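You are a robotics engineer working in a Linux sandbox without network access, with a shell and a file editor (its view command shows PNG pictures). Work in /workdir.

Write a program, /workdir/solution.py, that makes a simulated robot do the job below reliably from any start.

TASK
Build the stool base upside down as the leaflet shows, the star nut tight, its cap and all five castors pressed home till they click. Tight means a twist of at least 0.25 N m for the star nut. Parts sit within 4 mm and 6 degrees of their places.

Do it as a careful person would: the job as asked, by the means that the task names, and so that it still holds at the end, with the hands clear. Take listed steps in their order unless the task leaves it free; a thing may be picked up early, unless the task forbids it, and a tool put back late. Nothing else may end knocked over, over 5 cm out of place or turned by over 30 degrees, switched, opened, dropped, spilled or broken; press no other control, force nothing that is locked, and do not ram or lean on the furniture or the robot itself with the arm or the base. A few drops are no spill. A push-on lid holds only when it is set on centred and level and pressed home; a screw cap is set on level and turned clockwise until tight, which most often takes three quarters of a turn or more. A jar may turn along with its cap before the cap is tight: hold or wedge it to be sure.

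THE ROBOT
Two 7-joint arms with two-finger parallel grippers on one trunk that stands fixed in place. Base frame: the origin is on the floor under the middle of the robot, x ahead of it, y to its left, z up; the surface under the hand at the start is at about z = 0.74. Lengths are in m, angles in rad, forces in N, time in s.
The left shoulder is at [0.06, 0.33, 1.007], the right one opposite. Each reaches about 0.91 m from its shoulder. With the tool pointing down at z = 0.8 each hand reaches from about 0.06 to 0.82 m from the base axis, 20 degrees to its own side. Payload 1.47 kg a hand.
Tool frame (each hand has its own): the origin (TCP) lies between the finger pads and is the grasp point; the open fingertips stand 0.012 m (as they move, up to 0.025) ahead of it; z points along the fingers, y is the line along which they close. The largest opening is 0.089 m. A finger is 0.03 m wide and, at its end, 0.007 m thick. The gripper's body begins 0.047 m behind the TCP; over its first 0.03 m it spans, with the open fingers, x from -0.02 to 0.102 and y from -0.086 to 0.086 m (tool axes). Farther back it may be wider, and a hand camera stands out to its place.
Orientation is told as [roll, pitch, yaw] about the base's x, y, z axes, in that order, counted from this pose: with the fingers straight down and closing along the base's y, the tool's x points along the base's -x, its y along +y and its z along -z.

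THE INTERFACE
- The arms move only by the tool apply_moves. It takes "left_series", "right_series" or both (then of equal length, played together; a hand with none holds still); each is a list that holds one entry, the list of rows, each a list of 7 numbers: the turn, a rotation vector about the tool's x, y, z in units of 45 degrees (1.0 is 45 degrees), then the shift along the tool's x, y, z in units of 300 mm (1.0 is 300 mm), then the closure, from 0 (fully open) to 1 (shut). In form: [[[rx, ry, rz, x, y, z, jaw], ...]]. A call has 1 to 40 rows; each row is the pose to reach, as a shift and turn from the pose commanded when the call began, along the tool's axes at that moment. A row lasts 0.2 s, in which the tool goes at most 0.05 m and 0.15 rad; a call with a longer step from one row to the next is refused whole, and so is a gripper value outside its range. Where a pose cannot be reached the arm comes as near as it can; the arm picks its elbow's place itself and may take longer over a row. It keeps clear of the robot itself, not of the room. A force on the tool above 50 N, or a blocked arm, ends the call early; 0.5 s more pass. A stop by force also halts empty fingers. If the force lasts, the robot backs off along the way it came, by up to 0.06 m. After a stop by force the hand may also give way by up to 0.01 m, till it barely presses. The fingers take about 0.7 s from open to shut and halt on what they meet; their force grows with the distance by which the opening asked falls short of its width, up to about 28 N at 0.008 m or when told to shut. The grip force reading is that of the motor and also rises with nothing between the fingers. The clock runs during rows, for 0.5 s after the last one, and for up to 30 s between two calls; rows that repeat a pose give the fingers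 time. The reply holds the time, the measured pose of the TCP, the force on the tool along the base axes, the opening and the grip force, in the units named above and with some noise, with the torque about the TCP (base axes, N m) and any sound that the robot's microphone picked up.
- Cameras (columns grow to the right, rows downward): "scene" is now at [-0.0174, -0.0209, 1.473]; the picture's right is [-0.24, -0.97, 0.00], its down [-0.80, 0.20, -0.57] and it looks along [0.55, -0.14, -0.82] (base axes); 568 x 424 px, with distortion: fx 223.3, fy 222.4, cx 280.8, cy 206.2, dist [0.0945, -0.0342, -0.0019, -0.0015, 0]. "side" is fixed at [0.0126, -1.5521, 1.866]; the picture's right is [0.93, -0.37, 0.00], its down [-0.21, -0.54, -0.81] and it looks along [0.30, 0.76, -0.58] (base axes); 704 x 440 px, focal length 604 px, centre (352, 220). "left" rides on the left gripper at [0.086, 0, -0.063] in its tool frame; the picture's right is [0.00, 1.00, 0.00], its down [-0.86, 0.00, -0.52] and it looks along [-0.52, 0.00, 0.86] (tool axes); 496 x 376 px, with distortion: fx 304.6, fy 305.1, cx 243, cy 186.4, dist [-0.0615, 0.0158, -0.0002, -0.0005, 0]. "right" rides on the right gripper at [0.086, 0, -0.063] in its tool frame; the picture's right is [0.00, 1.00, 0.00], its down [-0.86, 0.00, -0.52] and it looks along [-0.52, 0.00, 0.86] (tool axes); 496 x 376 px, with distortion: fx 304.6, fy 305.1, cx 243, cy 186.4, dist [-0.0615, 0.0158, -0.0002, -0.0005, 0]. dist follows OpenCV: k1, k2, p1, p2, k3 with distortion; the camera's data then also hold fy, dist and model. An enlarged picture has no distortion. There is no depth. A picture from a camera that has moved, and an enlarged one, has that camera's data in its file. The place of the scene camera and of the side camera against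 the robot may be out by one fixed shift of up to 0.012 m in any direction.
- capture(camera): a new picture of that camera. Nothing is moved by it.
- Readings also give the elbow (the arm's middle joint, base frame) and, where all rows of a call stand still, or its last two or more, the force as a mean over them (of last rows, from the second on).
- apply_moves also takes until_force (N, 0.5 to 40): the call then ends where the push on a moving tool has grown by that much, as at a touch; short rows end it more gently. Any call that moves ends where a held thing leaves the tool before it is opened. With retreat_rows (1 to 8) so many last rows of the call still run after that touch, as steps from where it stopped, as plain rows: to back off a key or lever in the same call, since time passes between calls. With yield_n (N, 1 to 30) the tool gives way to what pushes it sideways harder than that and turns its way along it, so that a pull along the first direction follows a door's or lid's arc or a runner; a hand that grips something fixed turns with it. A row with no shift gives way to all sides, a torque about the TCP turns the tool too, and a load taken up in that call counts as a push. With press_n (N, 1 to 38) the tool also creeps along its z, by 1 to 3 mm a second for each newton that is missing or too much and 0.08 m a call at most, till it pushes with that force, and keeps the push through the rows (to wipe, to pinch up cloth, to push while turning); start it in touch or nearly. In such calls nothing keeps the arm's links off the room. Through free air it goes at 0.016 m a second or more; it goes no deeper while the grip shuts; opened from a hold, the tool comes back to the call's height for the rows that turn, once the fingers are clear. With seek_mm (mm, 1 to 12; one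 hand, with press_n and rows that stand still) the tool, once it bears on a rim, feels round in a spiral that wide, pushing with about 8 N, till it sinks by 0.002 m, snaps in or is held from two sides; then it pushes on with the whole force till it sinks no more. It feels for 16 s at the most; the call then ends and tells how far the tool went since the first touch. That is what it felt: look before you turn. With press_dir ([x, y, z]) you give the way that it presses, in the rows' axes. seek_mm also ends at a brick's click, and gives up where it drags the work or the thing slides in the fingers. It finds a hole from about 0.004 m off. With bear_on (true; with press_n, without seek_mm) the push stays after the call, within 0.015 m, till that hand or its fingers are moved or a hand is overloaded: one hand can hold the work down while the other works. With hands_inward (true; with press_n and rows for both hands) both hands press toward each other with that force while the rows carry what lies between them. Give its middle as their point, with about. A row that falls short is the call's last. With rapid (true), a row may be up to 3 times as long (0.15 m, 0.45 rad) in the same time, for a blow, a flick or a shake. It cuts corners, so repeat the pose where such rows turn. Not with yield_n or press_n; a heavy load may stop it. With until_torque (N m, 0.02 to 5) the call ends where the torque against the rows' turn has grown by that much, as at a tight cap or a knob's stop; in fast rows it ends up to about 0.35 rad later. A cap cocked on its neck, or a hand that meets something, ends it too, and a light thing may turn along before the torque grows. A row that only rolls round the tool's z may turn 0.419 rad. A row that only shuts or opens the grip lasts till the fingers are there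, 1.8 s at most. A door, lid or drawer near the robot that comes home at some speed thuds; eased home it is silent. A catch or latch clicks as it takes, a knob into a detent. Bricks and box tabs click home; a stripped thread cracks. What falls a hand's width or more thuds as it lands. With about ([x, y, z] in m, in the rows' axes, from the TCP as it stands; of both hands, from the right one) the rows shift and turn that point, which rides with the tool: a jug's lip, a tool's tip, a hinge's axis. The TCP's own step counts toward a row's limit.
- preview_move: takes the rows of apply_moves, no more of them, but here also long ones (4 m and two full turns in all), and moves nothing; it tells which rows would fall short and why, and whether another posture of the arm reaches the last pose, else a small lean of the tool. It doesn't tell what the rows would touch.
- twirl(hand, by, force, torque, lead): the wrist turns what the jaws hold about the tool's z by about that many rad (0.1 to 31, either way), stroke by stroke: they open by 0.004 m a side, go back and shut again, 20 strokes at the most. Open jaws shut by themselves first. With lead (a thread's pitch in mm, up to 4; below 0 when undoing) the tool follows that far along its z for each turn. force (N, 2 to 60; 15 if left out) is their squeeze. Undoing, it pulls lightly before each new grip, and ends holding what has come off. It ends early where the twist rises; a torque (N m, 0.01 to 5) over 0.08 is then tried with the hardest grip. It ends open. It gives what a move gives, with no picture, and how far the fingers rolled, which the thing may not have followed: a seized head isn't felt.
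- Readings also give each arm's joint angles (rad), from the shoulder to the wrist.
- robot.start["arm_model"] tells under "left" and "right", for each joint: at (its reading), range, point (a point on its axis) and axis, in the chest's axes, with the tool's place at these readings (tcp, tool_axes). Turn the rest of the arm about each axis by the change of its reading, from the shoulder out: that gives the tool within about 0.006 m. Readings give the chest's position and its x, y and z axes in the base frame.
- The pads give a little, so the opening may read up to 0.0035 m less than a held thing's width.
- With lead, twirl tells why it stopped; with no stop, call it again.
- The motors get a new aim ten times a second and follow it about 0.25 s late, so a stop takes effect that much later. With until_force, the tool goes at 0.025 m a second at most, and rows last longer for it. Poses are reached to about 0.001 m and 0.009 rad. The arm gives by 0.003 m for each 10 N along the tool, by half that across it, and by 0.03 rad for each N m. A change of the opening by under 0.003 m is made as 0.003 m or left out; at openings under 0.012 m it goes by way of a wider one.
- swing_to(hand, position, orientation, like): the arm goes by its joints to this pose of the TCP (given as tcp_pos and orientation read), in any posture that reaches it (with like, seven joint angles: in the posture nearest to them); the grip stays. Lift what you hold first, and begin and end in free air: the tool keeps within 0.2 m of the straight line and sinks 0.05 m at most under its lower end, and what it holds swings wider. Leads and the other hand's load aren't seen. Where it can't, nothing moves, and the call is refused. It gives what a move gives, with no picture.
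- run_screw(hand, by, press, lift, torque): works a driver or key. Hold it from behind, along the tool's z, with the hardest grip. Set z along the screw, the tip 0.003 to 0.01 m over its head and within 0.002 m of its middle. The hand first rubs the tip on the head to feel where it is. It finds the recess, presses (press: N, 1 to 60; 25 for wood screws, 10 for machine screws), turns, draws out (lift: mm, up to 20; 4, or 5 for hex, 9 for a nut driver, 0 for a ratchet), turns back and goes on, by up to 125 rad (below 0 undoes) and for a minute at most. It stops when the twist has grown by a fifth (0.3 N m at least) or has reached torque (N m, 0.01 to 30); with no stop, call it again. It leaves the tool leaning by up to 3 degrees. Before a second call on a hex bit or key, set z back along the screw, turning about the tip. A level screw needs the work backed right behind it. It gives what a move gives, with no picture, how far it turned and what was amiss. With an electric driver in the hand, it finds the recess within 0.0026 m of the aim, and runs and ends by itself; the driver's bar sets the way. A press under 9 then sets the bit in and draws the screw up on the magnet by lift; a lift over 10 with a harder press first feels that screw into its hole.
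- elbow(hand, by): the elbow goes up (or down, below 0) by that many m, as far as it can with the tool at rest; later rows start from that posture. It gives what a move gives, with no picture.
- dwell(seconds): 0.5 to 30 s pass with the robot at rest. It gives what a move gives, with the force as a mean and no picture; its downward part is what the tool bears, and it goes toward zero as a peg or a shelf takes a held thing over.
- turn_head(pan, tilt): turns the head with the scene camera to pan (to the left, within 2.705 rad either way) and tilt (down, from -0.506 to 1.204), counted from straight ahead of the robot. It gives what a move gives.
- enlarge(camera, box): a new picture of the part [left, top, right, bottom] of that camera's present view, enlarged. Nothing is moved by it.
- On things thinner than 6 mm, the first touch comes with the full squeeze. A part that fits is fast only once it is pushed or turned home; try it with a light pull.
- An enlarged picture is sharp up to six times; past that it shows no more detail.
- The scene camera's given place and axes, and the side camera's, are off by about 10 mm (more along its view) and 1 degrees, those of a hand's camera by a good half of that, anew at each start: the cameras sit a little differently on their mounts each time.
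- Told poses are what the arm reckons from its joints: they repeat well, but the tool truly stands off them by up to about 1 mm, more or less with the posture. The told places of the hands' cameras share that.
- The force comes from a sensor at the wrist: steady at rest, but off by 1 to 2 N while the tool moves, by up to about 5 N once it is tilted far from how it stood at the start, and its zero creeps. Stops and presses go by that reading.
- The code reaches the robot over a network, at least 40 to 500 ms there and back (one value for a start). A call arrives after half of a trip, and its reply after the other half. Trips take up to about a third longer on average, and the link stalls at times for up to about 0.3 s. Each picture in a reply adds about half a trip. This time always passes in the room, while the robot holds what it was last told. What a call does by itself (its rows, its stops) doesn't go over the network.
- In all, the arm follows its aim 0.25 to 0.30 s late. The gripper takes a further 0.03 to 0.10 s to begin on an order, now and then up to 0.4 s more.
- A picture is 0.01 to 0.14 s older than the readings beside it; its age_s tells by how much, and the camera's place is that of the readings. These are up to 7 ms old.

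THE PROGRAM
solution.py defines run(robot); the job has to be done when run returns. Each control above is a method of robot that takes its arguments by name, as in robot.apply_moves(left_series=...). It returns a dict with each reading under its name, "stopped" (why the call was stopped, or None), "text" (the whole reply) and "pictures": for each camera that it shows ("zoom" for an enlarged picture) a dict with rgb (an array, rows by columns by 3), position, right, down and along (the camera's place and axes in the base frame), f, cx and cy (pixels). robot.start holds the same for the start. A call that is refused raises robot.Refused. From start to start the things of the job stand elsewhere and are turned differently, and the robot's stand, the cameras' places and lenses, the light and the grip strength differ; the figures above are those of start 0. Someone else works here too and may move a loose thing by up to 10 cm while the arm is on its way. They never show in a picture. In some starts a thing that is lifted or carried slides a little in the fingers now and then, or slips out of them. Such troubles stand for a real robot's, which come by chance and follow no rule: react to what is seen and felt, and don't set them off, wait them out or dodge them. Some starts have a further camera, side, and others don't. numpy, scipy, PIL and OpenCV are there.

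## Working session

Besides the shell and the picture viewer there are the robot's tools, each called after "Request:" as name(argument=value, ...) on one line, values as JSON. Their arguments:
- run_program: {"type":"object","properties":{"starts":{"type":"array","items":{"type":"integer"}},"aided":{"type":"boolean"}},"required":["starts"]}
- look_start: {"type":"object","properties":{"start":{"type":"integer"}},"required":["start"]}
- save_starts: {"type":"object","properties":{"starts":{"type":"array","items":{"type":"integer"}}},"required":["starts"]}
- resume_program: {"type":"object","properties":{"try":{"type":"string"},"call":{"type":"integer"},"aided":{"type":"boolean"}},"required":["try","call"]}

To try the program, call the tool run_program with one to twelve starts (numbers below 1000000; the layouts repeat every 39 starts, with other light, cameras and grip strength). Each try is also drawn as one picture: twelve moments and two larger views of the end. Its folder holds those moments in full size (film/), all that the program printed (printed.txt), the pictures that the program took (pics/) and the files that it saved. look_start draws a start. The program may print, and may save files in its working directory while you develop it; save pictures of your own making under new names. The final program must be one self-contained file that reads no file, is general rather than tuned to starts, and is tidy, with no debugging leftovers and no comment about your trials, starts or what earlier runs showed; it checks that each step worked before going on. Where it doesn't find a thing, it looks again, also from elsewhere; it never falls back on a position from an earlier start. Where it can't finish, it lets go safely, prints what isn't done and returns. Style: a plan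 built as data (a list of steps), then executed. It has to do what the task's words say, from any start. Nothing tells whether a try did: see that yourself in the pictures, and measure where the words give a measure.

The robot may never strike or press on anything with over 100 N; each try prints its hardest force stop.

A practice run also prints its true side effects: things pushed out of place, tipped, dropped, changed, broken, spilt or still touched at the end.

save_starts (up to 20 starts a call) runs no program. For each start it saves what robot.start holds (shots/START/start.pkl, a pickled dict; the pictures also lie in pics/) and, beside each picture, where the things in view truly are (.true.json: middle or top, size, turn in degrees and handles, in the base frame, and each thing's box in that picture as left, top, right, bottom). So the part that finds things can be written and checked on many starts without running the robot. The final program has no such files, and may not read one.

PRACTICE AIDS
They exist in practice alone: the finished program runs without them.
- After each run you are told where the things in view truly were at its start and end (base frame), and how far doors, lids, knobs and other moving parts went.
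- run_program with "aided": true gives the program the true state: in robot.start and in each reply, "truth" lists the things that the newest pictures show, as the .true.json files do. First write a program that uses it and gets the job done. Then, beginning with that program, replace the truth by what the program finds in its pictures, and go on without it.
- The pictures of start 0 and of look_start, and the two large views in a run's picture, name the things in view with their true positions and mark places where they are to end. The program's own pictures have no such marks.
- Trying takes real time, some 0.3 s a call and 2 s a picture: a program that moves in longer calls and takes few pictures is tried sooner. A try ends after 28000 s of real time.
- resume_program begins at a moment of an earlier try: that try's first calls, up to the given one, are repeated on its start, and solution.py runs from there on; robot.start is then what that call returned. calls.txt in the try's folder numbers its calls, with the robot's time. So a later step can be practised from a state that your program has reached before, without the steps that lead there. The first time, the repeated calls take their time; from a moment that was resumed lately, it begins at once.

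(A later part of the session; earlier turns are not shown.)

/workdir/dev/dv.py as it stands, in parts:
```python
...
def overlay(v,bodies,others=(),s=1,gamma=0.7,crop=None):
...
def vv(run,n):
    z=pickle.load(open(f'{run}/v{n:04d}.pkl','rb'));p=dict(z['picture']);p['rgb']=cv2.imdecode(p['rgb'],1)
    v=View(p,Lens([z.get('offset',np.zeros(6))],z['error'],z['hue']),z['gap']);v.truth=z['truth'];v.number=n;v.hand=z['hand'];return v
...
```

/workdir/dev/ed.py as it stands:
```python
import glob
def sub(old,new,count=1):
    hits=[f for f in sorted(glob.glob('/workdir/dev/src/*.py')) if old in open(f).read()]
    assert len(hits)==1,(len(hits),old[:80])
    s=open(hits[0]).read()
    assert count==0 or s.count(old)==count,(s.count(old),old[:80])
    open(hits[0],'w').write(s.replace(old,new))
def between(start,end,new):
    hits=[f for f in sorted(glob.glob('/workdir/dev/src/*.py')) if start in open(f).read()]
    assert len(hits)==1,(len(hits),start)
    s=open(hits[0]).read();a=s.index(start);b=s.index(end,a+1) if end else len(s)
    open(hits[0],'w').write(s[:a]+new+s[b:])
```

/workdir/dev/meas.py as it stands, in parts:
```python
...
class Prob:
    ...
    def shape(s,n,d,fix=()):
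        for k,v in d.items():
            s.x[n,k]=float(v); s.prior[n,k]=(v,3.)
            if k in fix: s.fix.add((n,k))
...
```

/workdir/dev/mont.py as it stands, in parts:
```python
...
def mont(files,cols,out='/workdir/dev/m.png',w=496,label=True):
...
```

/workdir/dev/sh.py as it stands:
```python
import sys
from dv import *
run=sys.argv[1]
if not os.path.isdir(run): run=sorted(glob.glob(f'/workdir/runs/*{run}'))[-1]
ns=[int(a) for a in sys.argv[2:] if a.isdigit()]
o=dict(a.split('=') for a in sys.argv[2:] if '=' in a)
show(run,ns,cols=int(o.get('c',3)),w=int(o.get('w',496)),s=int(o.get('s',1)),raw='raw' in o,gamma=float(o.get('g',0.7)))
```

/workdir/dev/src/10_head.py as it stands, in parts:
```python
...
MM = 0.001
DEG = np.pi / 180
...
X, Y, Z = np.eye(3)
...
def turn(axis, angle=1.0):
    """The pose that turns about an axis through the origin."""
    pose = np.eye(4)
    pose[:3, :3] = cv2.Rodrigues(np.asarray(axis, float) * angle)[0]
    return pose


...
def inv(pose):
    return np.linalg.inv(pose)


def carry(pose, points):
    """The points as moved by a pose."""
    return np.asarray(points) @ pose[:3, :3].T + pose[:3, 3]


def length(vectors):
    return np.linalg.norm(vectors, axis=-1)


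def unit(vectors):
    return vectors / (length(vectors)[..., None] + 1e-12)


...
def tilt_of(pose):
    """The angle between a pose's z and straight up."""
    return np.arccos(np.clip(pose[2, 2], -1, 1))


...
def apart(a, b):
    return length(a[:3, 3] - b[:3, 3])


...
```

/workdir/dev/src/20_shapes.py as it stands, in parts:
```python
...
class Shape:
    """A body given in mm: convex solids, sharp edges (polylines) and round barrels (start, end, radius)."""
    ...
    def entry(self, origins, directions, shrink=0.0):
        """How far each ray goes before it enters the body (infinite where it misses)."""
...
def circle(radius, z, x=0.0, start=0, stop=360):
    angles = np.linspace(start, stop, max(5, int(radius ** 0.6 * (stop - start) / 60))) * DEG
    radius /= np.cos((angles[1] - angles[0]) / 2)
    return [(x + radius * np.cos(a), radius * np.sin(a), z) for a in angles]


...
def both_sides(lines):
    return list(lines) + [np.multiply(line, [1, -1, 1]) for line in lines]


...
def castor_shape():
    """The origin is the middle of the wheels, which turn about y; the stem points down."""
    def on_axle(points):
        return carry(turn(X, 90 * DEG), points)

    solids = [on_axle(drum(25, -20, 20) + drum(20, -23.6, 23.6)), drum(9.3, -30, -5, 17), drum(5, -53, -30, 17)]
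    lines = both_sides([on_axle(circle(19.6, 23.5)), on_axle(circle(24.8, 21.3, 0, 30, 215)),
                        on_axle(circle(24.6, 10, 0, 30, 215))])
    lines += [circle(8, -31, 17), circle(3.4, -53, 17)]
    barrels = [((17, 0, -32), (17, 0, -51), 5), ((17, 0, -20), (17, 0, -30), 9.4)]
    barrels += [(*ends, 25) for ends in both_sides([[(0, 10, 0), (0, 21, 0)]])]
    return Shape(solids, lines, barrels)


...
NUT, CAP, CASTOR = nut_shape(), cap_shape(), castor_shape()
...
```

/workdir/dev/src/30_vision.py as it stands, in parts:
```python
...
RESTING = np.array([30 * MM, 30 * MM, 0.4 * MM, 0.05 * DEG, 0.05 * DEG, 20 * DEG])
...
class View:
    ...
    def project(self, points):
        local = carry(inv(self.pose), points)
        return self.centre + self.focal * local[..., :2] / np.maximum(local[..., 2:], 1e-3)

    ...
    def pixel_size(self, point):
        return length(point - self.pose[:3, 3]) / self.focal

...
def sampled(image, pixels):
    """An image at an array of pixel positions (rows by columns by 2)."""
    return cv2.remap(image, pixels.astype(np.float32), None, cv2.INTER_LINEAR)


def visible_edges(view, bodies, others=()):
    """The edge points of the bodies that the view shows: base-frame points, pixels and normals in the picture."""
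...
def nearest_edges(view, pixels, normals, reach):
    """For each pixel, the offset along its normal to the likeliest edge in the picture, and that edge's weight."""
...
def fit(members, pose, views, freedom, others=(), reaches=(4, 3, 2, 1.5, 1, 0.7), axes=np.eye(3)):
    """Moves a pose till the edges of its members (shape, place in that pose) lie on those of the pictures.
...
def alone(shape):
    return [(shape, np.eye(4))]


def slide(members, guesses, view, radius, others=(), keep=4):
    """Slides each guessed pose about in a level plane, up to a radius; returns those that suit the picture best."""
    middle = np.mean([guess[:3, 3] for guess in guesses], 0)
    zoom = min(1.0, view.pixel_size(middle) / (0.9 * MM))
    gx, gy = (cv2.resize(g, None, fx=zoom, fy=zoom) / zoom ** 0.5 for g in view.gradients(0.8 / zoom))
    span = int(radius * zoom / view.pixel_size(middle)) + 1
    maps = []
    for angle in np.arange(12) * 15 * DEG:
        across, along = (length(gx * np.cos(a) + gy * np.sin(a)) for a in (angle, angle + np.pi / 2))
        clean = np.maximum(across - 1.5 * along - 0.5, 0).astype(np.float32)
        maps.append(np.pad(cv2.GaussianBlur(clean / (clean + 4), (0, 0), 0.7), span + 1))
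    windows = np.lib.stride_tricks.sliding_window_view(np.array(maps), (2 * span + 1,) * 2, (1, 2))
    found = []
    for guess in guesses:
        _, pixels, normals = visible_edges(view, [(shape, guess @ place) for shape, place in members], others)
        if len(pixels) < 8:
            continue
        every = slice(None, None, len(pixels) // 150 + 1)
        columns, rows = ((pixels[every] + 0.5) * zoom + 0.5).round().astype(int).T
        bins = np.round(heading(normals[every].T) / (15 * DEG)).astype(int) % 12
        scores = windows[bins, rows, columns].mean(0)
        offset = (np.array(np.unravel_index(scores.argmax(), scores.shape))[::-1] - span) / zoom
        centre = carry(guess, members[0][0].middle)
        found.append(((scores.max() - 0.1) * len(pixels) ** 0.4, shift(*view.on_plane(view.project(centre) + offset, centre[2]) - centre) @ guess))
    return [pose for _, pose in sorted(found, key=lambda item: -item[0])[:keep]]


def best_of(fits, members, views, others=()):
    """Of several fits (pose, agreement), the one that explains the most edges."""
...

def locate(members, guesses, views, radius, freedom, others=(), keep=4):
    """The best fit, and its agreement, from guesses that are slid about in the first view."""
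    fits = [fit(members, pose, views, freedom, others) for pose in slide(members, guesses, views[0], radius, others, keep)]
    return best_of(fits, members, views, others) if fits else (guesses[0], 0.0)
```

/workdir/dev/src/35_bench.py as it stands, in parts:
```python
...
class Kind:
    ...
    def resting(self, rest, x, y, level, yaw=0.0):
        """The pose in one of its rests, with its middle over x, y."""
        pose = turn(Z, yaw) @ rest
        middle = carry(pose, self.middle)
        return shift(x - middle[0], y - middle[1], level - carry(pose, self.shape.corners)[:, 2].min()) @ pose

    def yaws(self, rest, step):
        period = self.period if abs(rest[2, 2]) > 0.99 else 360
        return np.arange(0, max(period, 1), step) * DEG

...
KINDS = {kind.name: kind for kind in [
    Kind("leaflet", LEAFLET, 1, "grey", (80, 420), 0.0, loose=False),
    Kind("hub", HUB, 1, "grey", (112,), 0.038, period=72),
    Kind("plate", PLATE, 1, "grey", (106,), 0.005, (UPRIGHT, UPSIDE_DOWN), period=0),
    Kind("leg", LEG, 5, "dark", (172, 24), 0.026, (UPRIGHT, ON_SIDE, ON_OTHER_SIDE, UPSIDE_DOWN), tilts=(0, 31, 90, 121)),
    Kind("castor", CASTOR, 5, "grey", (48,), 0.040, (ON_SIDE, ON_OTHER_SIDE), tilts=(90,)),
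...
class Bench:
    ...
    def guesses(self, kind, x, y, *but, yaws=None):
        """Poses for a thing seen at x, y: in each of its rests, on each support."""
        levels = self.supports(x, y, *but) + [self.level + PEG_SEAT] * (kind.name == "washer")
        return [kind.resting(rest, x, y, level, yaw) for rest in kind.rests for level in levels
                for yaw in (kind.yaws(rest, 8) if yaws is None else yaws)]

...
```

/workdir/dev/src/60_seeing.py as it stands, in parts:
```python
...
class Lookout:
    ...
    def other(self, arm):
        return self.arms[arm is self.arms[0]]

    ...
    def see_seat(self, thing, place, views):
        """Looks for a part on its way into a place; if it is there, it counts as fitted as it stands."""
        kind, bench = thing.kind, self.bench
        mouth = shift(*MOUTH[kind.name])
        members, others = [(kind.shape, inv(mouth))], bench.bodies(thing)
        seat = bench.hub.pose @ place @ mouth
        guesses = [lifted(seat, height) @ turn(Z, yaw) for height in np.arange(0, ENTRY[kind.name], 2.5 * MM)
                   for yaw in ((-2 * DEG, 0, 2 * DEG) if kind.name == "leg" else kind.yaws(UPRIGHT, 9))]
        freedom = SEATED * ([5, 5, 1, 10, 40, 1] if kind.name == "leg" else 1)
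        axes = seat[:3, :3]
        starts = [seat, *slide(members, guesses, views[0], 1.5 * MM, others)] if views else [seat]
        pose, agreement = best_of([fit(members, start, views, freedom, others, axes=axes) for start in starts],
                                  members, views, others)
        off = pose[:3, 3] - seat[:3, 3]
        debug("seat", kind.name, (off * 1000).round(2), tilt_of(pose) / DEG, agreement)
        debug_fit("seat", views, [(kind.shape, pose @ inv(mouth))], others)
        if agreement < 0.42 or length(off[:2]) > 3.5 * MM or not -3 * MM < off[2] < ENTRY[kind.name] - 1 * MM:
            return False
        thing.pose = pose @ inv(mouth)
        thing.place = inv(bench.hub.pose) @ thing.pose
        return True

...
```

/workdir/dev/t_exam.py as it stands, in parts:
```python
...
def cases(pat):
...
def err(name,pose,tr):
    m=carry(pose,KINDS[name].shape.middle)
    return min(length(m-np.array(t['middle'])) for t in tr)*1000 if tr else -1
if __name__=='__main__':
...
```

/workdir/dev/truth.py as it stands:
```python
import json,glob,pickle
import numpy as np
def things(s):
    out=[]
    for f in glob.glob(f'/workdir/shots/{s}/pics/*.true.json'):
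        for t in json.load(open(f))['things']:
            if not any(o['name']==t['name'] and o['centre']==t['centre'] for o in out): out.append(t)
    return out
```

```bash
cd /workdir/dev; sed -i "s/t\['middle'\]/t['centre']/" t_exam.py; python3 t_exam.py | cut -c1-120 | grep -v "start68\|start84" | head -120
```

```text
013_start8 [57, 59] hub [0.541 0.05  0.778] 0 40.0
014_start1 [82, 84] hub [ 0.461 -0.06   0.777] 0 38.8
014_start1 [112, 114] leg [ 0.646 -0.013  0.758] 0 87.7
014_start12 [58, 60] hub [0.461 0.089 0.777] 0 37.7
014_start12 [284, 286] leg [ 0.536 -0.458  0.759] 0 711.6
014_start12 [504, 506] cap [0.468 0.088 0.817] 42 302.6
014_start12 [551, 555] cap [0.584 0.261 0.745] 0 90.7
014_start12 [605, 607] cap [0.46  0.079 0.817] 36 314.1
014_start4 [61, 63] hub [0.509 0.021 0.778] 0 143.2
014_start4 [175, 177] hub [0.508 0.025 0.778] 0 145.0
014_start4 [267, 269] hub [0.504 0.024 0.778] 0 148.7
014_start4 [271, 273] leg [0.552 0.346 0.759] 0 64.0
014_start7 [123, 125] hub [0.481 0.069 0.779] 0 178.1
014_start7 [202, 204] leg [0.525 0.471 0.76 ] 0 138.6
014_start7 [231, 233] leg [ 0.432 -0.605  0.76 ] 0 623.7
014_start7 [359, 363] nut [0.586 0.346 0.747] 0 333.9
015_start39 [69, 71] hub [ 0.401 -0.03   0.777] 0 3.9
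015_start39 [73, 75] leg [ 0.505 -0.009  0.759] 0 61.6
015_start39 [114, 116] hub [0.531 0.    0.778] 0 133.0
015_start39 [200, 202] leg [0.467 0.37  0.758] 0 192.5
015_start39 [350, 353] castor [ 0.589 -0.304  0.763] 90 21.8
015_start39 [410, 413] castor [0.468 0.289 0.763] 90 496.4
015_start42 [83, 85] hub [0.53  0.07  0.778] 0 53.1
015_start44 [84, 86] hub [0.481 0.05  0.777] 0 126.0
015_start44 [128, 132] castor [ 0.353 -0.385  0.793] 2 6.1
015_start44 [136, 138] hub [0.48  0.05  0.777] 0 124.5
015_start44 [260, 262] leg [0.589 0.128 0.755] 90 35.8
015_start44 [329, 332] castor [ 0.352 -0.385  0.793] 1 6.0
015_start44 [335, 337] leg [0.589 0.128 0.755] 90 35.5
015_start44 [359, 362] castor [ 0.353 -0.385  0.793] 52 18.1
015_start45 [93, 95] hub [ 0.529 -0.     0.777] 0 56.0
015_start45 [261, 264] castor [ 0.55  -0.25   0.793] 45 11.8
015_start45 [331, 335] castor [ 0.55  -0.25   0.794] 45 12.4
015_start48 [116, 118] hub [0.481 0.009 0.778] 0 100.8
015_start48 [368, 371] castor [ 0.587 -0.291  0.764] 90 23.9
015_start50 [43, 47] castor [ 0.515 -0.416  0.794] 40 12.8
015_start50 [199, 202] castor [0.324 0.589 0.79 ] 8 657.5
015_start50 [206, 209] castor [ 0.516 -0.416  0.794] 40 13.2
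015_start50 [324, 328] castor [0.462 0.218 0.763] 90 299.9
016_start41 [70, 72] hub [0.613 0.029 0.778] 0 16.1
016_start41 [91, 93] hub [ 0.51  -0.011  0.778] 0 96.7
016_start41 [189, 191] leg [0.534 0.369 0.759] 0 95.8
016_start41 [357, 361] nut [0.544 0.445 0.747] 0 134.8
016_start41 [401, 405] nut [0.629 0.239 0.749] 10 172.1
016_start49 [82, 84] hub [0.449 0.021 0.776] 0 172.8
016_start49 [195, 197] leg [ 0.535 -0.555  0.758] 0 546.8
016_start49 [526, 529] castor [ 0.359 -0.548  0.762] 90 95.1
016_start49 [582, 585] castor [ 0.505 -0.547  0.762] 90 146.6
016_start49 [645, 649] castor [ 0.592 -0.248  0.762] 90 52.3
016_start49 [703, 706] castor [0.489 0.3   0.762] 90 502.8
016_start56 [88, 90] hub [0.48  0.069 0.777] 0 277.4
016_start56 [142, 144] hub [0.479 0.07  0.777] 0 279.0
016_start56 [293, 295] leg [0.561 0.482 0.758] 0 197.7
016_start56 [567, 570] castor [ 0.577 -0.215  0.763] 90 141.8
016_start56 [623, 626] castor [ 0.581 -0.225  0.763] 90 147.1
016_start56 [678, 681] castor [ 0.58  -0.226  0.763] 90 146.9
016_start56 [733, 736] castor [ 0.582 -0.228  0.763] 90 148.3
016_start56 [788, 791] castor [ 0.581 -0.226  0.763] 90 147.6
016_start56 [843, 846] castor [ 0.581 -0.226  0.763] 90 147.7
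016_start57 [59, 61] hub [ 0.48  -0.019  0.777] 0 148.9
016_start57 [86, 89] castor [ 0.508 -0.305  0.763] 90 27.1
016_start57 [91, 93] hub [ 0.479 -0.02   0.777] 0 148.5
016_start57 [96, 98] leg [0.364 0.035 0.758] 0 87.1
016_start57 [220, 222] leg [0.44  0.293 0.755] 90 68.6
016_start57 [243, 245] leg [0.426 0.309 0.755] 90 85.2
016_start57 [268, 270] leg [0.415 0.289 0.763] 85 93.3
016_start57 [295, 297] leg [0.426 0.31  0.755] 90 85.2
016_start57 [318, 320] leg [0.448 0.309 0.758] 0 64.4
016_start57 [437, 441] nut [0.498 0.3   0.746] 0 281.1
016_start57 [527, 531] cap [0.537 0.386 0.745] 180 113.5
016_start57 [554, 558] cap [0.506 0.389 0.745] 180 138.5
016_start57 [581, 585] cap [0.507 0.391 0.748] 90 138.2
016_start57 [609, 613] cap [0.515 0.384 0.745] 0 128.0
016_start57 [676, 679] castor [ 0.509 -0.306  0.763] 90 27.4
016_start57 [749, 752] castor [ 0.508 -0.306  0.763] 90 25.4
016_start57 [826, 829] castor [ 0.546 -0.277  0.763] 90 25.6
016_start57 [870, 874] castor [ 0.519 -0.595  0.763] 90 62.7
016_start57 [900, 904] castor [ 0.519 -0.595  0.763] 90 62.8
016_start57 [941, 944] castor [ 0.509 -0.309  0.763] 90 20.0
016_start57 [975, 979] castor [ 0.506 -0.309  0.763] 90 14.3
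016_start57 [1009, 1013] castor [ 0.506 -0.308  0.763] 90 11.8
016_start57 [1044, 1047] castor [ 0.509 -0.309  0.763] 90 20.4
016_start57 [1077, 1081] castor [ 0.507 -0.309  0.763] 90 14.5
016_start57 [1112, 1115] castor [ 0.51  -0.309  0.763] 90 20.7
016_start63 [72, 75] castor [ 0.664 -0.382  0.793] 35 9.4
016_start63 [150, 152] hub [0.541 0.06  0.778] 0 20.7
016_start63 [350, 354] washer [0.59  0.337 0.741] 0 205.8
016_start63 [380, 384] nut [0.467 0.479 0.747] 0 307.5
016_start63 [472, 476] cap [0.525 0.391 0.749] 90 178.4
016_start64 [85, 87] hub [ 0.511 -0.04   0.777] 0 140.1
016_start64 [215, 217] leg [0.573 0.298 0.759] 0 80.3
016_start64 [451, 454] castor [0.431 0.306 0.763] 90 366.5
016_start78 [77, 79] hub [ 0.53  -0.01   0.778] 0 129.3
016_start78 [321, 325] nut [0.583 0.282 0.747] 0 282.8
016_start78 [573, 576] castor [ 0.578 -0.302  0.764] 90 28.5
016_start78 [729, 732] castor [ 0.414 -0.618  0.764] 90 37.8
016_start81 [83, 85] hub [0.531 0.07  0.778] 0 50.6
016_start83 [84, 86] hub [0.481 0.049 0.778] 0 125.7
016_start83 [218, 220] leg [0.455 0.387 0.756] 90 16.3
016_start83 [246, 248] leg [0.46  0.387 0.755] 90 20.7
016_start83 [269, 271] leg [0.469 0.385 0.759] 0 28.8
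016_start83 [388, 392] nut [0.583 0.42  0.747] 0 209.9
016_start83 [477, 481] cap [0.502 0.491 0.746] 180 178.4
016_start83 [504, 508] cap [0.485 0.478 0.746] 180 194.6
016_start83 [531, 535] cap [0.486 0.477 0.749] 90 193.9
016_start89 [43, 46] castor [ 0.514 -0.417  0.794] 33 4.7
016_start89 [214, 216] leg [0.465 0.383 0.755] 90 17.5
016_start89 [237, 239] leg [0.473 0.383 0.759] 0 24.9
016_start89 [370, 374] nut [0.583 0.306 0.746] 0 199.6
016_start89 [461, 465] cap [0.591 0.319 0.745] 0 254.6
016_start89 [584, 587] castor [ 0.656 -0.122  0.763] 90 46.0
016_start89 [656, 659] castor [ 0.552 -0.526  0.763] 90 124.6
016_start89 [712, 715] castor [ 0.555 -0.521  0.763] 90 120.9
016_start89 [760, 763] castor [ 0.584 -0.565  0.765] 49 144.1
016_start89 [766, 769] castor [ 0.38  -0.518  0.763] 90 161.0
016_start89 [821, 825] castor [ 0.584 -0.564  0.765] 48 143.9
016_start89 [829, 832] castor [ 0.45  -0.519  0.763] 90 118.1
Counter({'leg': 116, 'castor': 104, 'cap': 65, 'hub': 28, 'nut': 21, 'plate': 16, 'washer': 14})
```

```bash
cd /workdir/dev; cat > t_exam2.py <<'EOF'
from t_exam import *
ims=[]
for run,ns,name,pose,others,tr in cases('01[5-6]_*'):
    if name!='castor' or err(name,pose,tr)<3.5: continue
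    if run.endswith('56') and ns[0]>600 or run.endswith('57') and ns[0]>900: continue
    v=vv(run,ns[0]);im=overlay(v,[(CASTOR,pose)]);cv2.putText(im,run[-2:]+' '+str(ns[0]),(3,30),0,1,(0,255,255),2);ims.append(im)
print(len(ims));mont(ims,7,w=260)
EOF
python3 t_exam2.py
```

```text
37
```

View /workdir/dev/m.png

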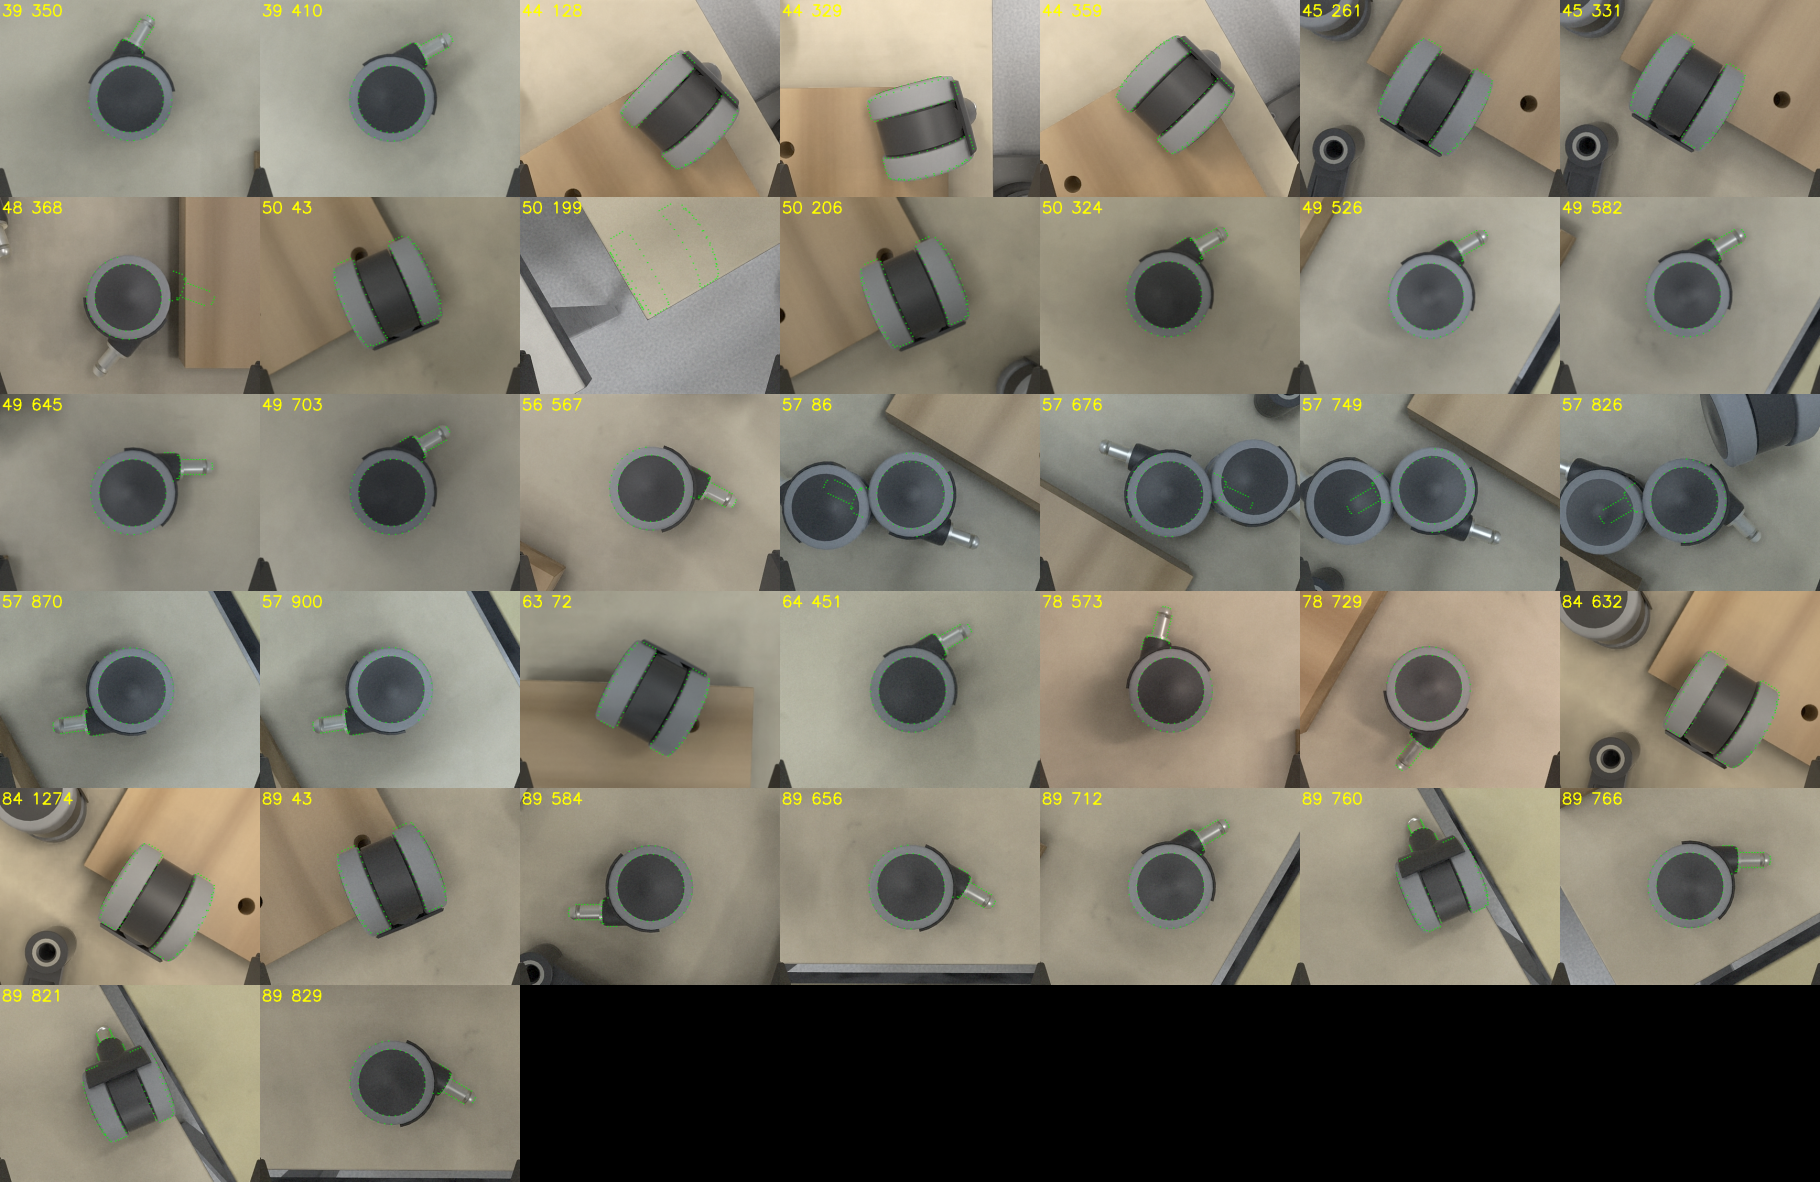

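```bash
cd /workdir/dev; cat > t.py <<'EOF'
from t_exam import *
ims=[]
def rect(v,pose,plane,off,S=7,R=60):
    u,w=np.meshgrid(np.arange(-R*S,R*S)/S,np.arange(-R*S,R*S)/S)
    pts=np.stack({'y':[u,np.full_like(u,off),-w],'x':[np.full_like(u,off),u,-w]}[plane],-1)*MM
    im=sampled(v.rgb,v.project(carry(pose,pts)))[:,:,::-1]
    im=(255*(im/255)**0.6).astype(np.uint8).copy()
    return im
want={('78',573),('78',729),('89',656),('57',870)}
for run,ns,name,pose,others,tr in cases('016_*'):
    if (run[-2:],ns[0]) in want:
        v=vv(run,ns[0]);s=np.sign(pose[2,1]);im=rect(v,pose,'y',22.5*s)
        for r in (25,28): cv2.circle(im,(420,420),r*7,(0,255,0),1)
        for a in range(0,360,10):
            d=np.array([np.cos(a*DEG),-np.sin(a*DEG)]);cv2.line(im,tuple((420+d*7*30).astype(int)),tuple((420+d*7*(34 if a%30==0 else 32)).astype(int)),(0,0,255),1)
        ims.append(im[150:,150:750])
mont(ims[:3],3,w=600)
EOF
python3 t.py; cp m.png m1.png; python3 sh.py 016_start89 760 763 821 825 c=4 w=450 raw=1
```

```text
(no output)
```

View /workdir/dev/m1.png

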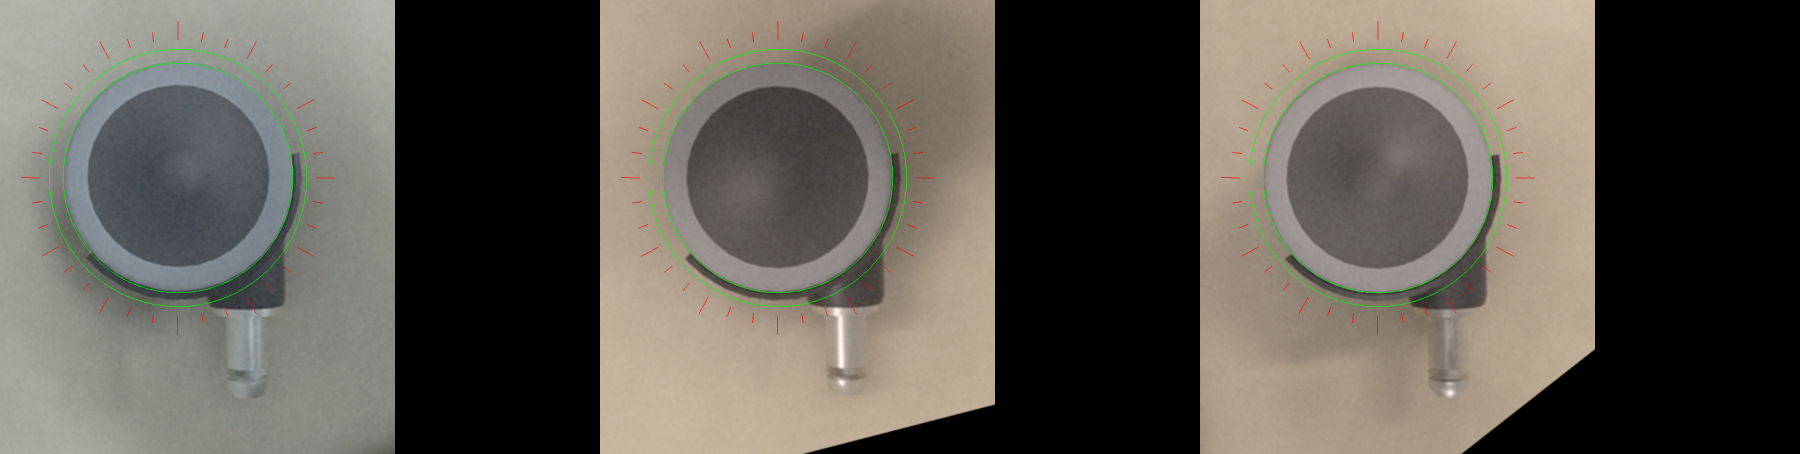

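View /workdir/dev/m.png

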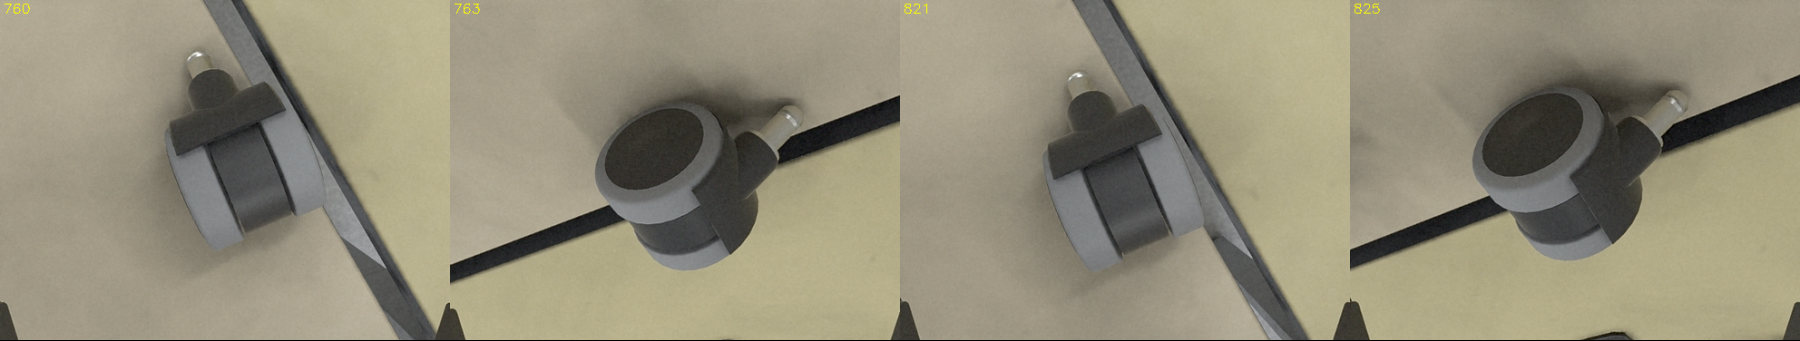

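```bash
cd /workdir/dev; cat > t.py <<'EOF'
from t_exam import *
def on_axle(points): return carry(turn(X, 90 * DEG), points)
data=[]
for run,ns,name,pose,others,tr in cases('016_*'):
    if name=='castor' and abs(tilt_of(pose)/DEG-90)<3 and not run.endswith('57'):
        data+=[(vv(run,n),pose) for n in ns]
data=data[::2];print(len(data))
for y in (16,17,18,19,20,21):
    sh=Shape([s/MM for s in CASTOR.solids],both_sides([on_axle(circle(27.2,y,0,223,255)),on_axle(circle(27.2,y,0,335,370))]))
    offs=[];sl=[]
    for v,pose in data:
        p,px,n=visible_edges(v,[(sh,pose)])
        if len(p)<5: continue
        top=(p[:,2]>pose[2,3]);loc=carry(inv(pose),p);rad=unit(loc*[1,0,1])@pose[:3,:3].T
        d=((v.project(p+MM*rad)-px)*n).sum(1)
        o,w=nearest_edges(v,px,n,0.9*MM/v.pixel_size(pose[:3,3]))
        k=top&(w>0.6)&(abs(d)>0.6*MM/v.pixel_size(pose[:3,3]));offs+=list((o/d)[k])
    offs=np.array(offs);print(y,len(offs),np.percentile(offs,[10,25,50,75,90]))
EOF
python3 t.py
```

```text
45
16 358 [0.167 0.354 0.501 0.637 0.727]
17 357 [0.036 0.225 0.34  0.492 0.599]
18 357 [-0.078  0.046  0.205  0.332  0.416]
19 357 [-0.238 -0.093  0.036  0.178  0.272]
20 357 [-0.374 -0.279 -0.101  0.018  0.098]
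21 357 [-0.552 -0.413 -0.282 -0.136 -0.041]
```

```bash
cd /workdir/dev; cp -r src src_old4; cat > e4.py <<'EOF'
from ed import *
sub('''    lines += [circle(8, -31, 17), circle(3.4, -53, 17)]
''','''    hood = both_sides([on_axle(circle(27.25, 19, 0, 221, 372))])
    lines += hood + [[hood[0][k], hood[1][k]] for k in (0, -1)] + [circle(8, -31, 17), circle(3.4, -53, 17)]
''')
sub('''def slide(members, guesses, view, radius, others=(), keep=4):
    """Slides each guessed pose about in a level plane, up to a radius; returns those that suit the picture best."""''',
'''def slide(members, guesses, view, radius, others=()):
    """Slides each guessed pose about in a level plane, up to a radius; returns them, the best match first."""''')
sub('''key=lambda item: -item[0])[:keep]]''','''key=lambda item: -item[0])]''')
between('def locate(','# ------------------------------------------------------------------------------------------------xx' and None,'''def buried(shape, pose, others):
    """Whether a good part of a body would lie inside others."""
    points = carry(pose, np.vstack([shape.edges[:, :3], shape.barrels[:, :3]]))
    inside = [other.entry(carry(inv(place), points), Z[None], 2.5 * MM) < 0 for other, place in others
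              if apart(place, pose) < shape.radius + 2 * other.radius]
    return bool(inside) and np.any(inside, 0).mean() > 0.04


def locate(members, guesses, views, radius, freedom, others=(), keep=4):
    """The best fit, and its agreement, from guesses that are slid about in the first view."""
    ranked = slide(members, guesses, views[0], radius, others)
    starts = list(itertools.islice((pose for pose in ranked if not buried(members[0][0], pose, others)), keep))
    fits = [fit(members, pose, views, freedom, others) for pose in starts or ranked[:keep]]
    return best_of(fits, members, views, others) if fits else (guesses[0], 0.0)


''')
sub('''*slide(members, guesses, views[0], 1.5 * MM, others)]''','''*slide(members, guesses, views[0], 1.5 * MM, others)[:4]]''')
EOF
python3 e4.py; cat > t_exam3.py <<'EOF'
from t_exam import *
import multiprocessing as mp
def work(c):
    run,ns,name,pose,others,tr=c
    views=[vv(run,n) for n in ns];k=KINDS[name];x,y=carry(pose,k.middle)[:2];out=[]
    level=carry(pose,k.shape.corners)[:,2].min()
    for step in (8,5):
        g=[k.resting(r,x+0.002,y-0.002,level,yaw) for r in k.rests for yaw in k.yaws(r,step)]
        p,a=locate(alone(k.shape),g,views,0.015,RESTING,others)
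        out.append((round(length(carry(p,k.shape.middle)-carry(pose,k.shape.middle))*1000,1),round(err(name,p,tr),1),round(a,2)))
    return run[-2:],ns,round(err(name,pose,tr),1),out
cs=[c for c in cases('01[56]_*') if c[2]=='castor' and abs(tilt_of(c[3])/DEG-90)<3]
with mp.Pool(2) as p:
    R=p.map(work,cs)
for r in R:
    if max(o[0] for o in r[3])>1.5 or min(o[2] for o in r[3])<0.62: print(r)
print(len(R),np.mean([[o[2] for o in r[3]] for r in R],0))
EOF
time OMP_NUM_THREADS=1 python3 t_exam3.py | sed 's/np.float64//g'
```

```text
('48', [368, 371], (23.9), [((23.1), (0.8), (0.69)), ((23.1), (0.8), (0.69))])
('57', [86, 89], (27.1), [((28.1), (2.4), (0.72)), ((28.1), (2.4), (0.72))])
('57', [676, 679], (27.4), [((28.0), (1.8), (0.73)), ((28.0), (1.8), (0.73))])
('57', [749, 752], (25.4), [((25.8), (2.5), (0.73)), ((25.8), (2.5), (0.73))])
('57', [826, 829], (25.6), [((23.0), (2.7), (0.73)), ((23.0), (2.7), (0.73))])
('57', [941, 944], (20.0), [((20.3), (1.9), (0.66)), ((20.3), (1.9), (0.66))])
('57', [975, 979], (14.3), [((15.9), (3.6), (0.72)), ((15.9), (3.6), (0.72))])
('57', [1009, 1013], (11.8), [((13.3), (3.4), (0.71)), ((13.3), (3.4), (0.71))])
('57', [1044, 1047], (20.4), [((20.3), (1.7), (0.68)), ((20.3), (1.7), (0.68))])
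('57', [1077, 1081], (14.5), [((16.0), (3.2), (0.72)), ((16.0), (3.2), (0.72))])
('57', [1112, 1115], (20.7), [((20.3), (1.3), (0.67)), ((20.3), (1.3), (0.67))])
78 [0.703 0.703]
real	0m37.765s
user	1m12.880s
sys	0m0.158s
```

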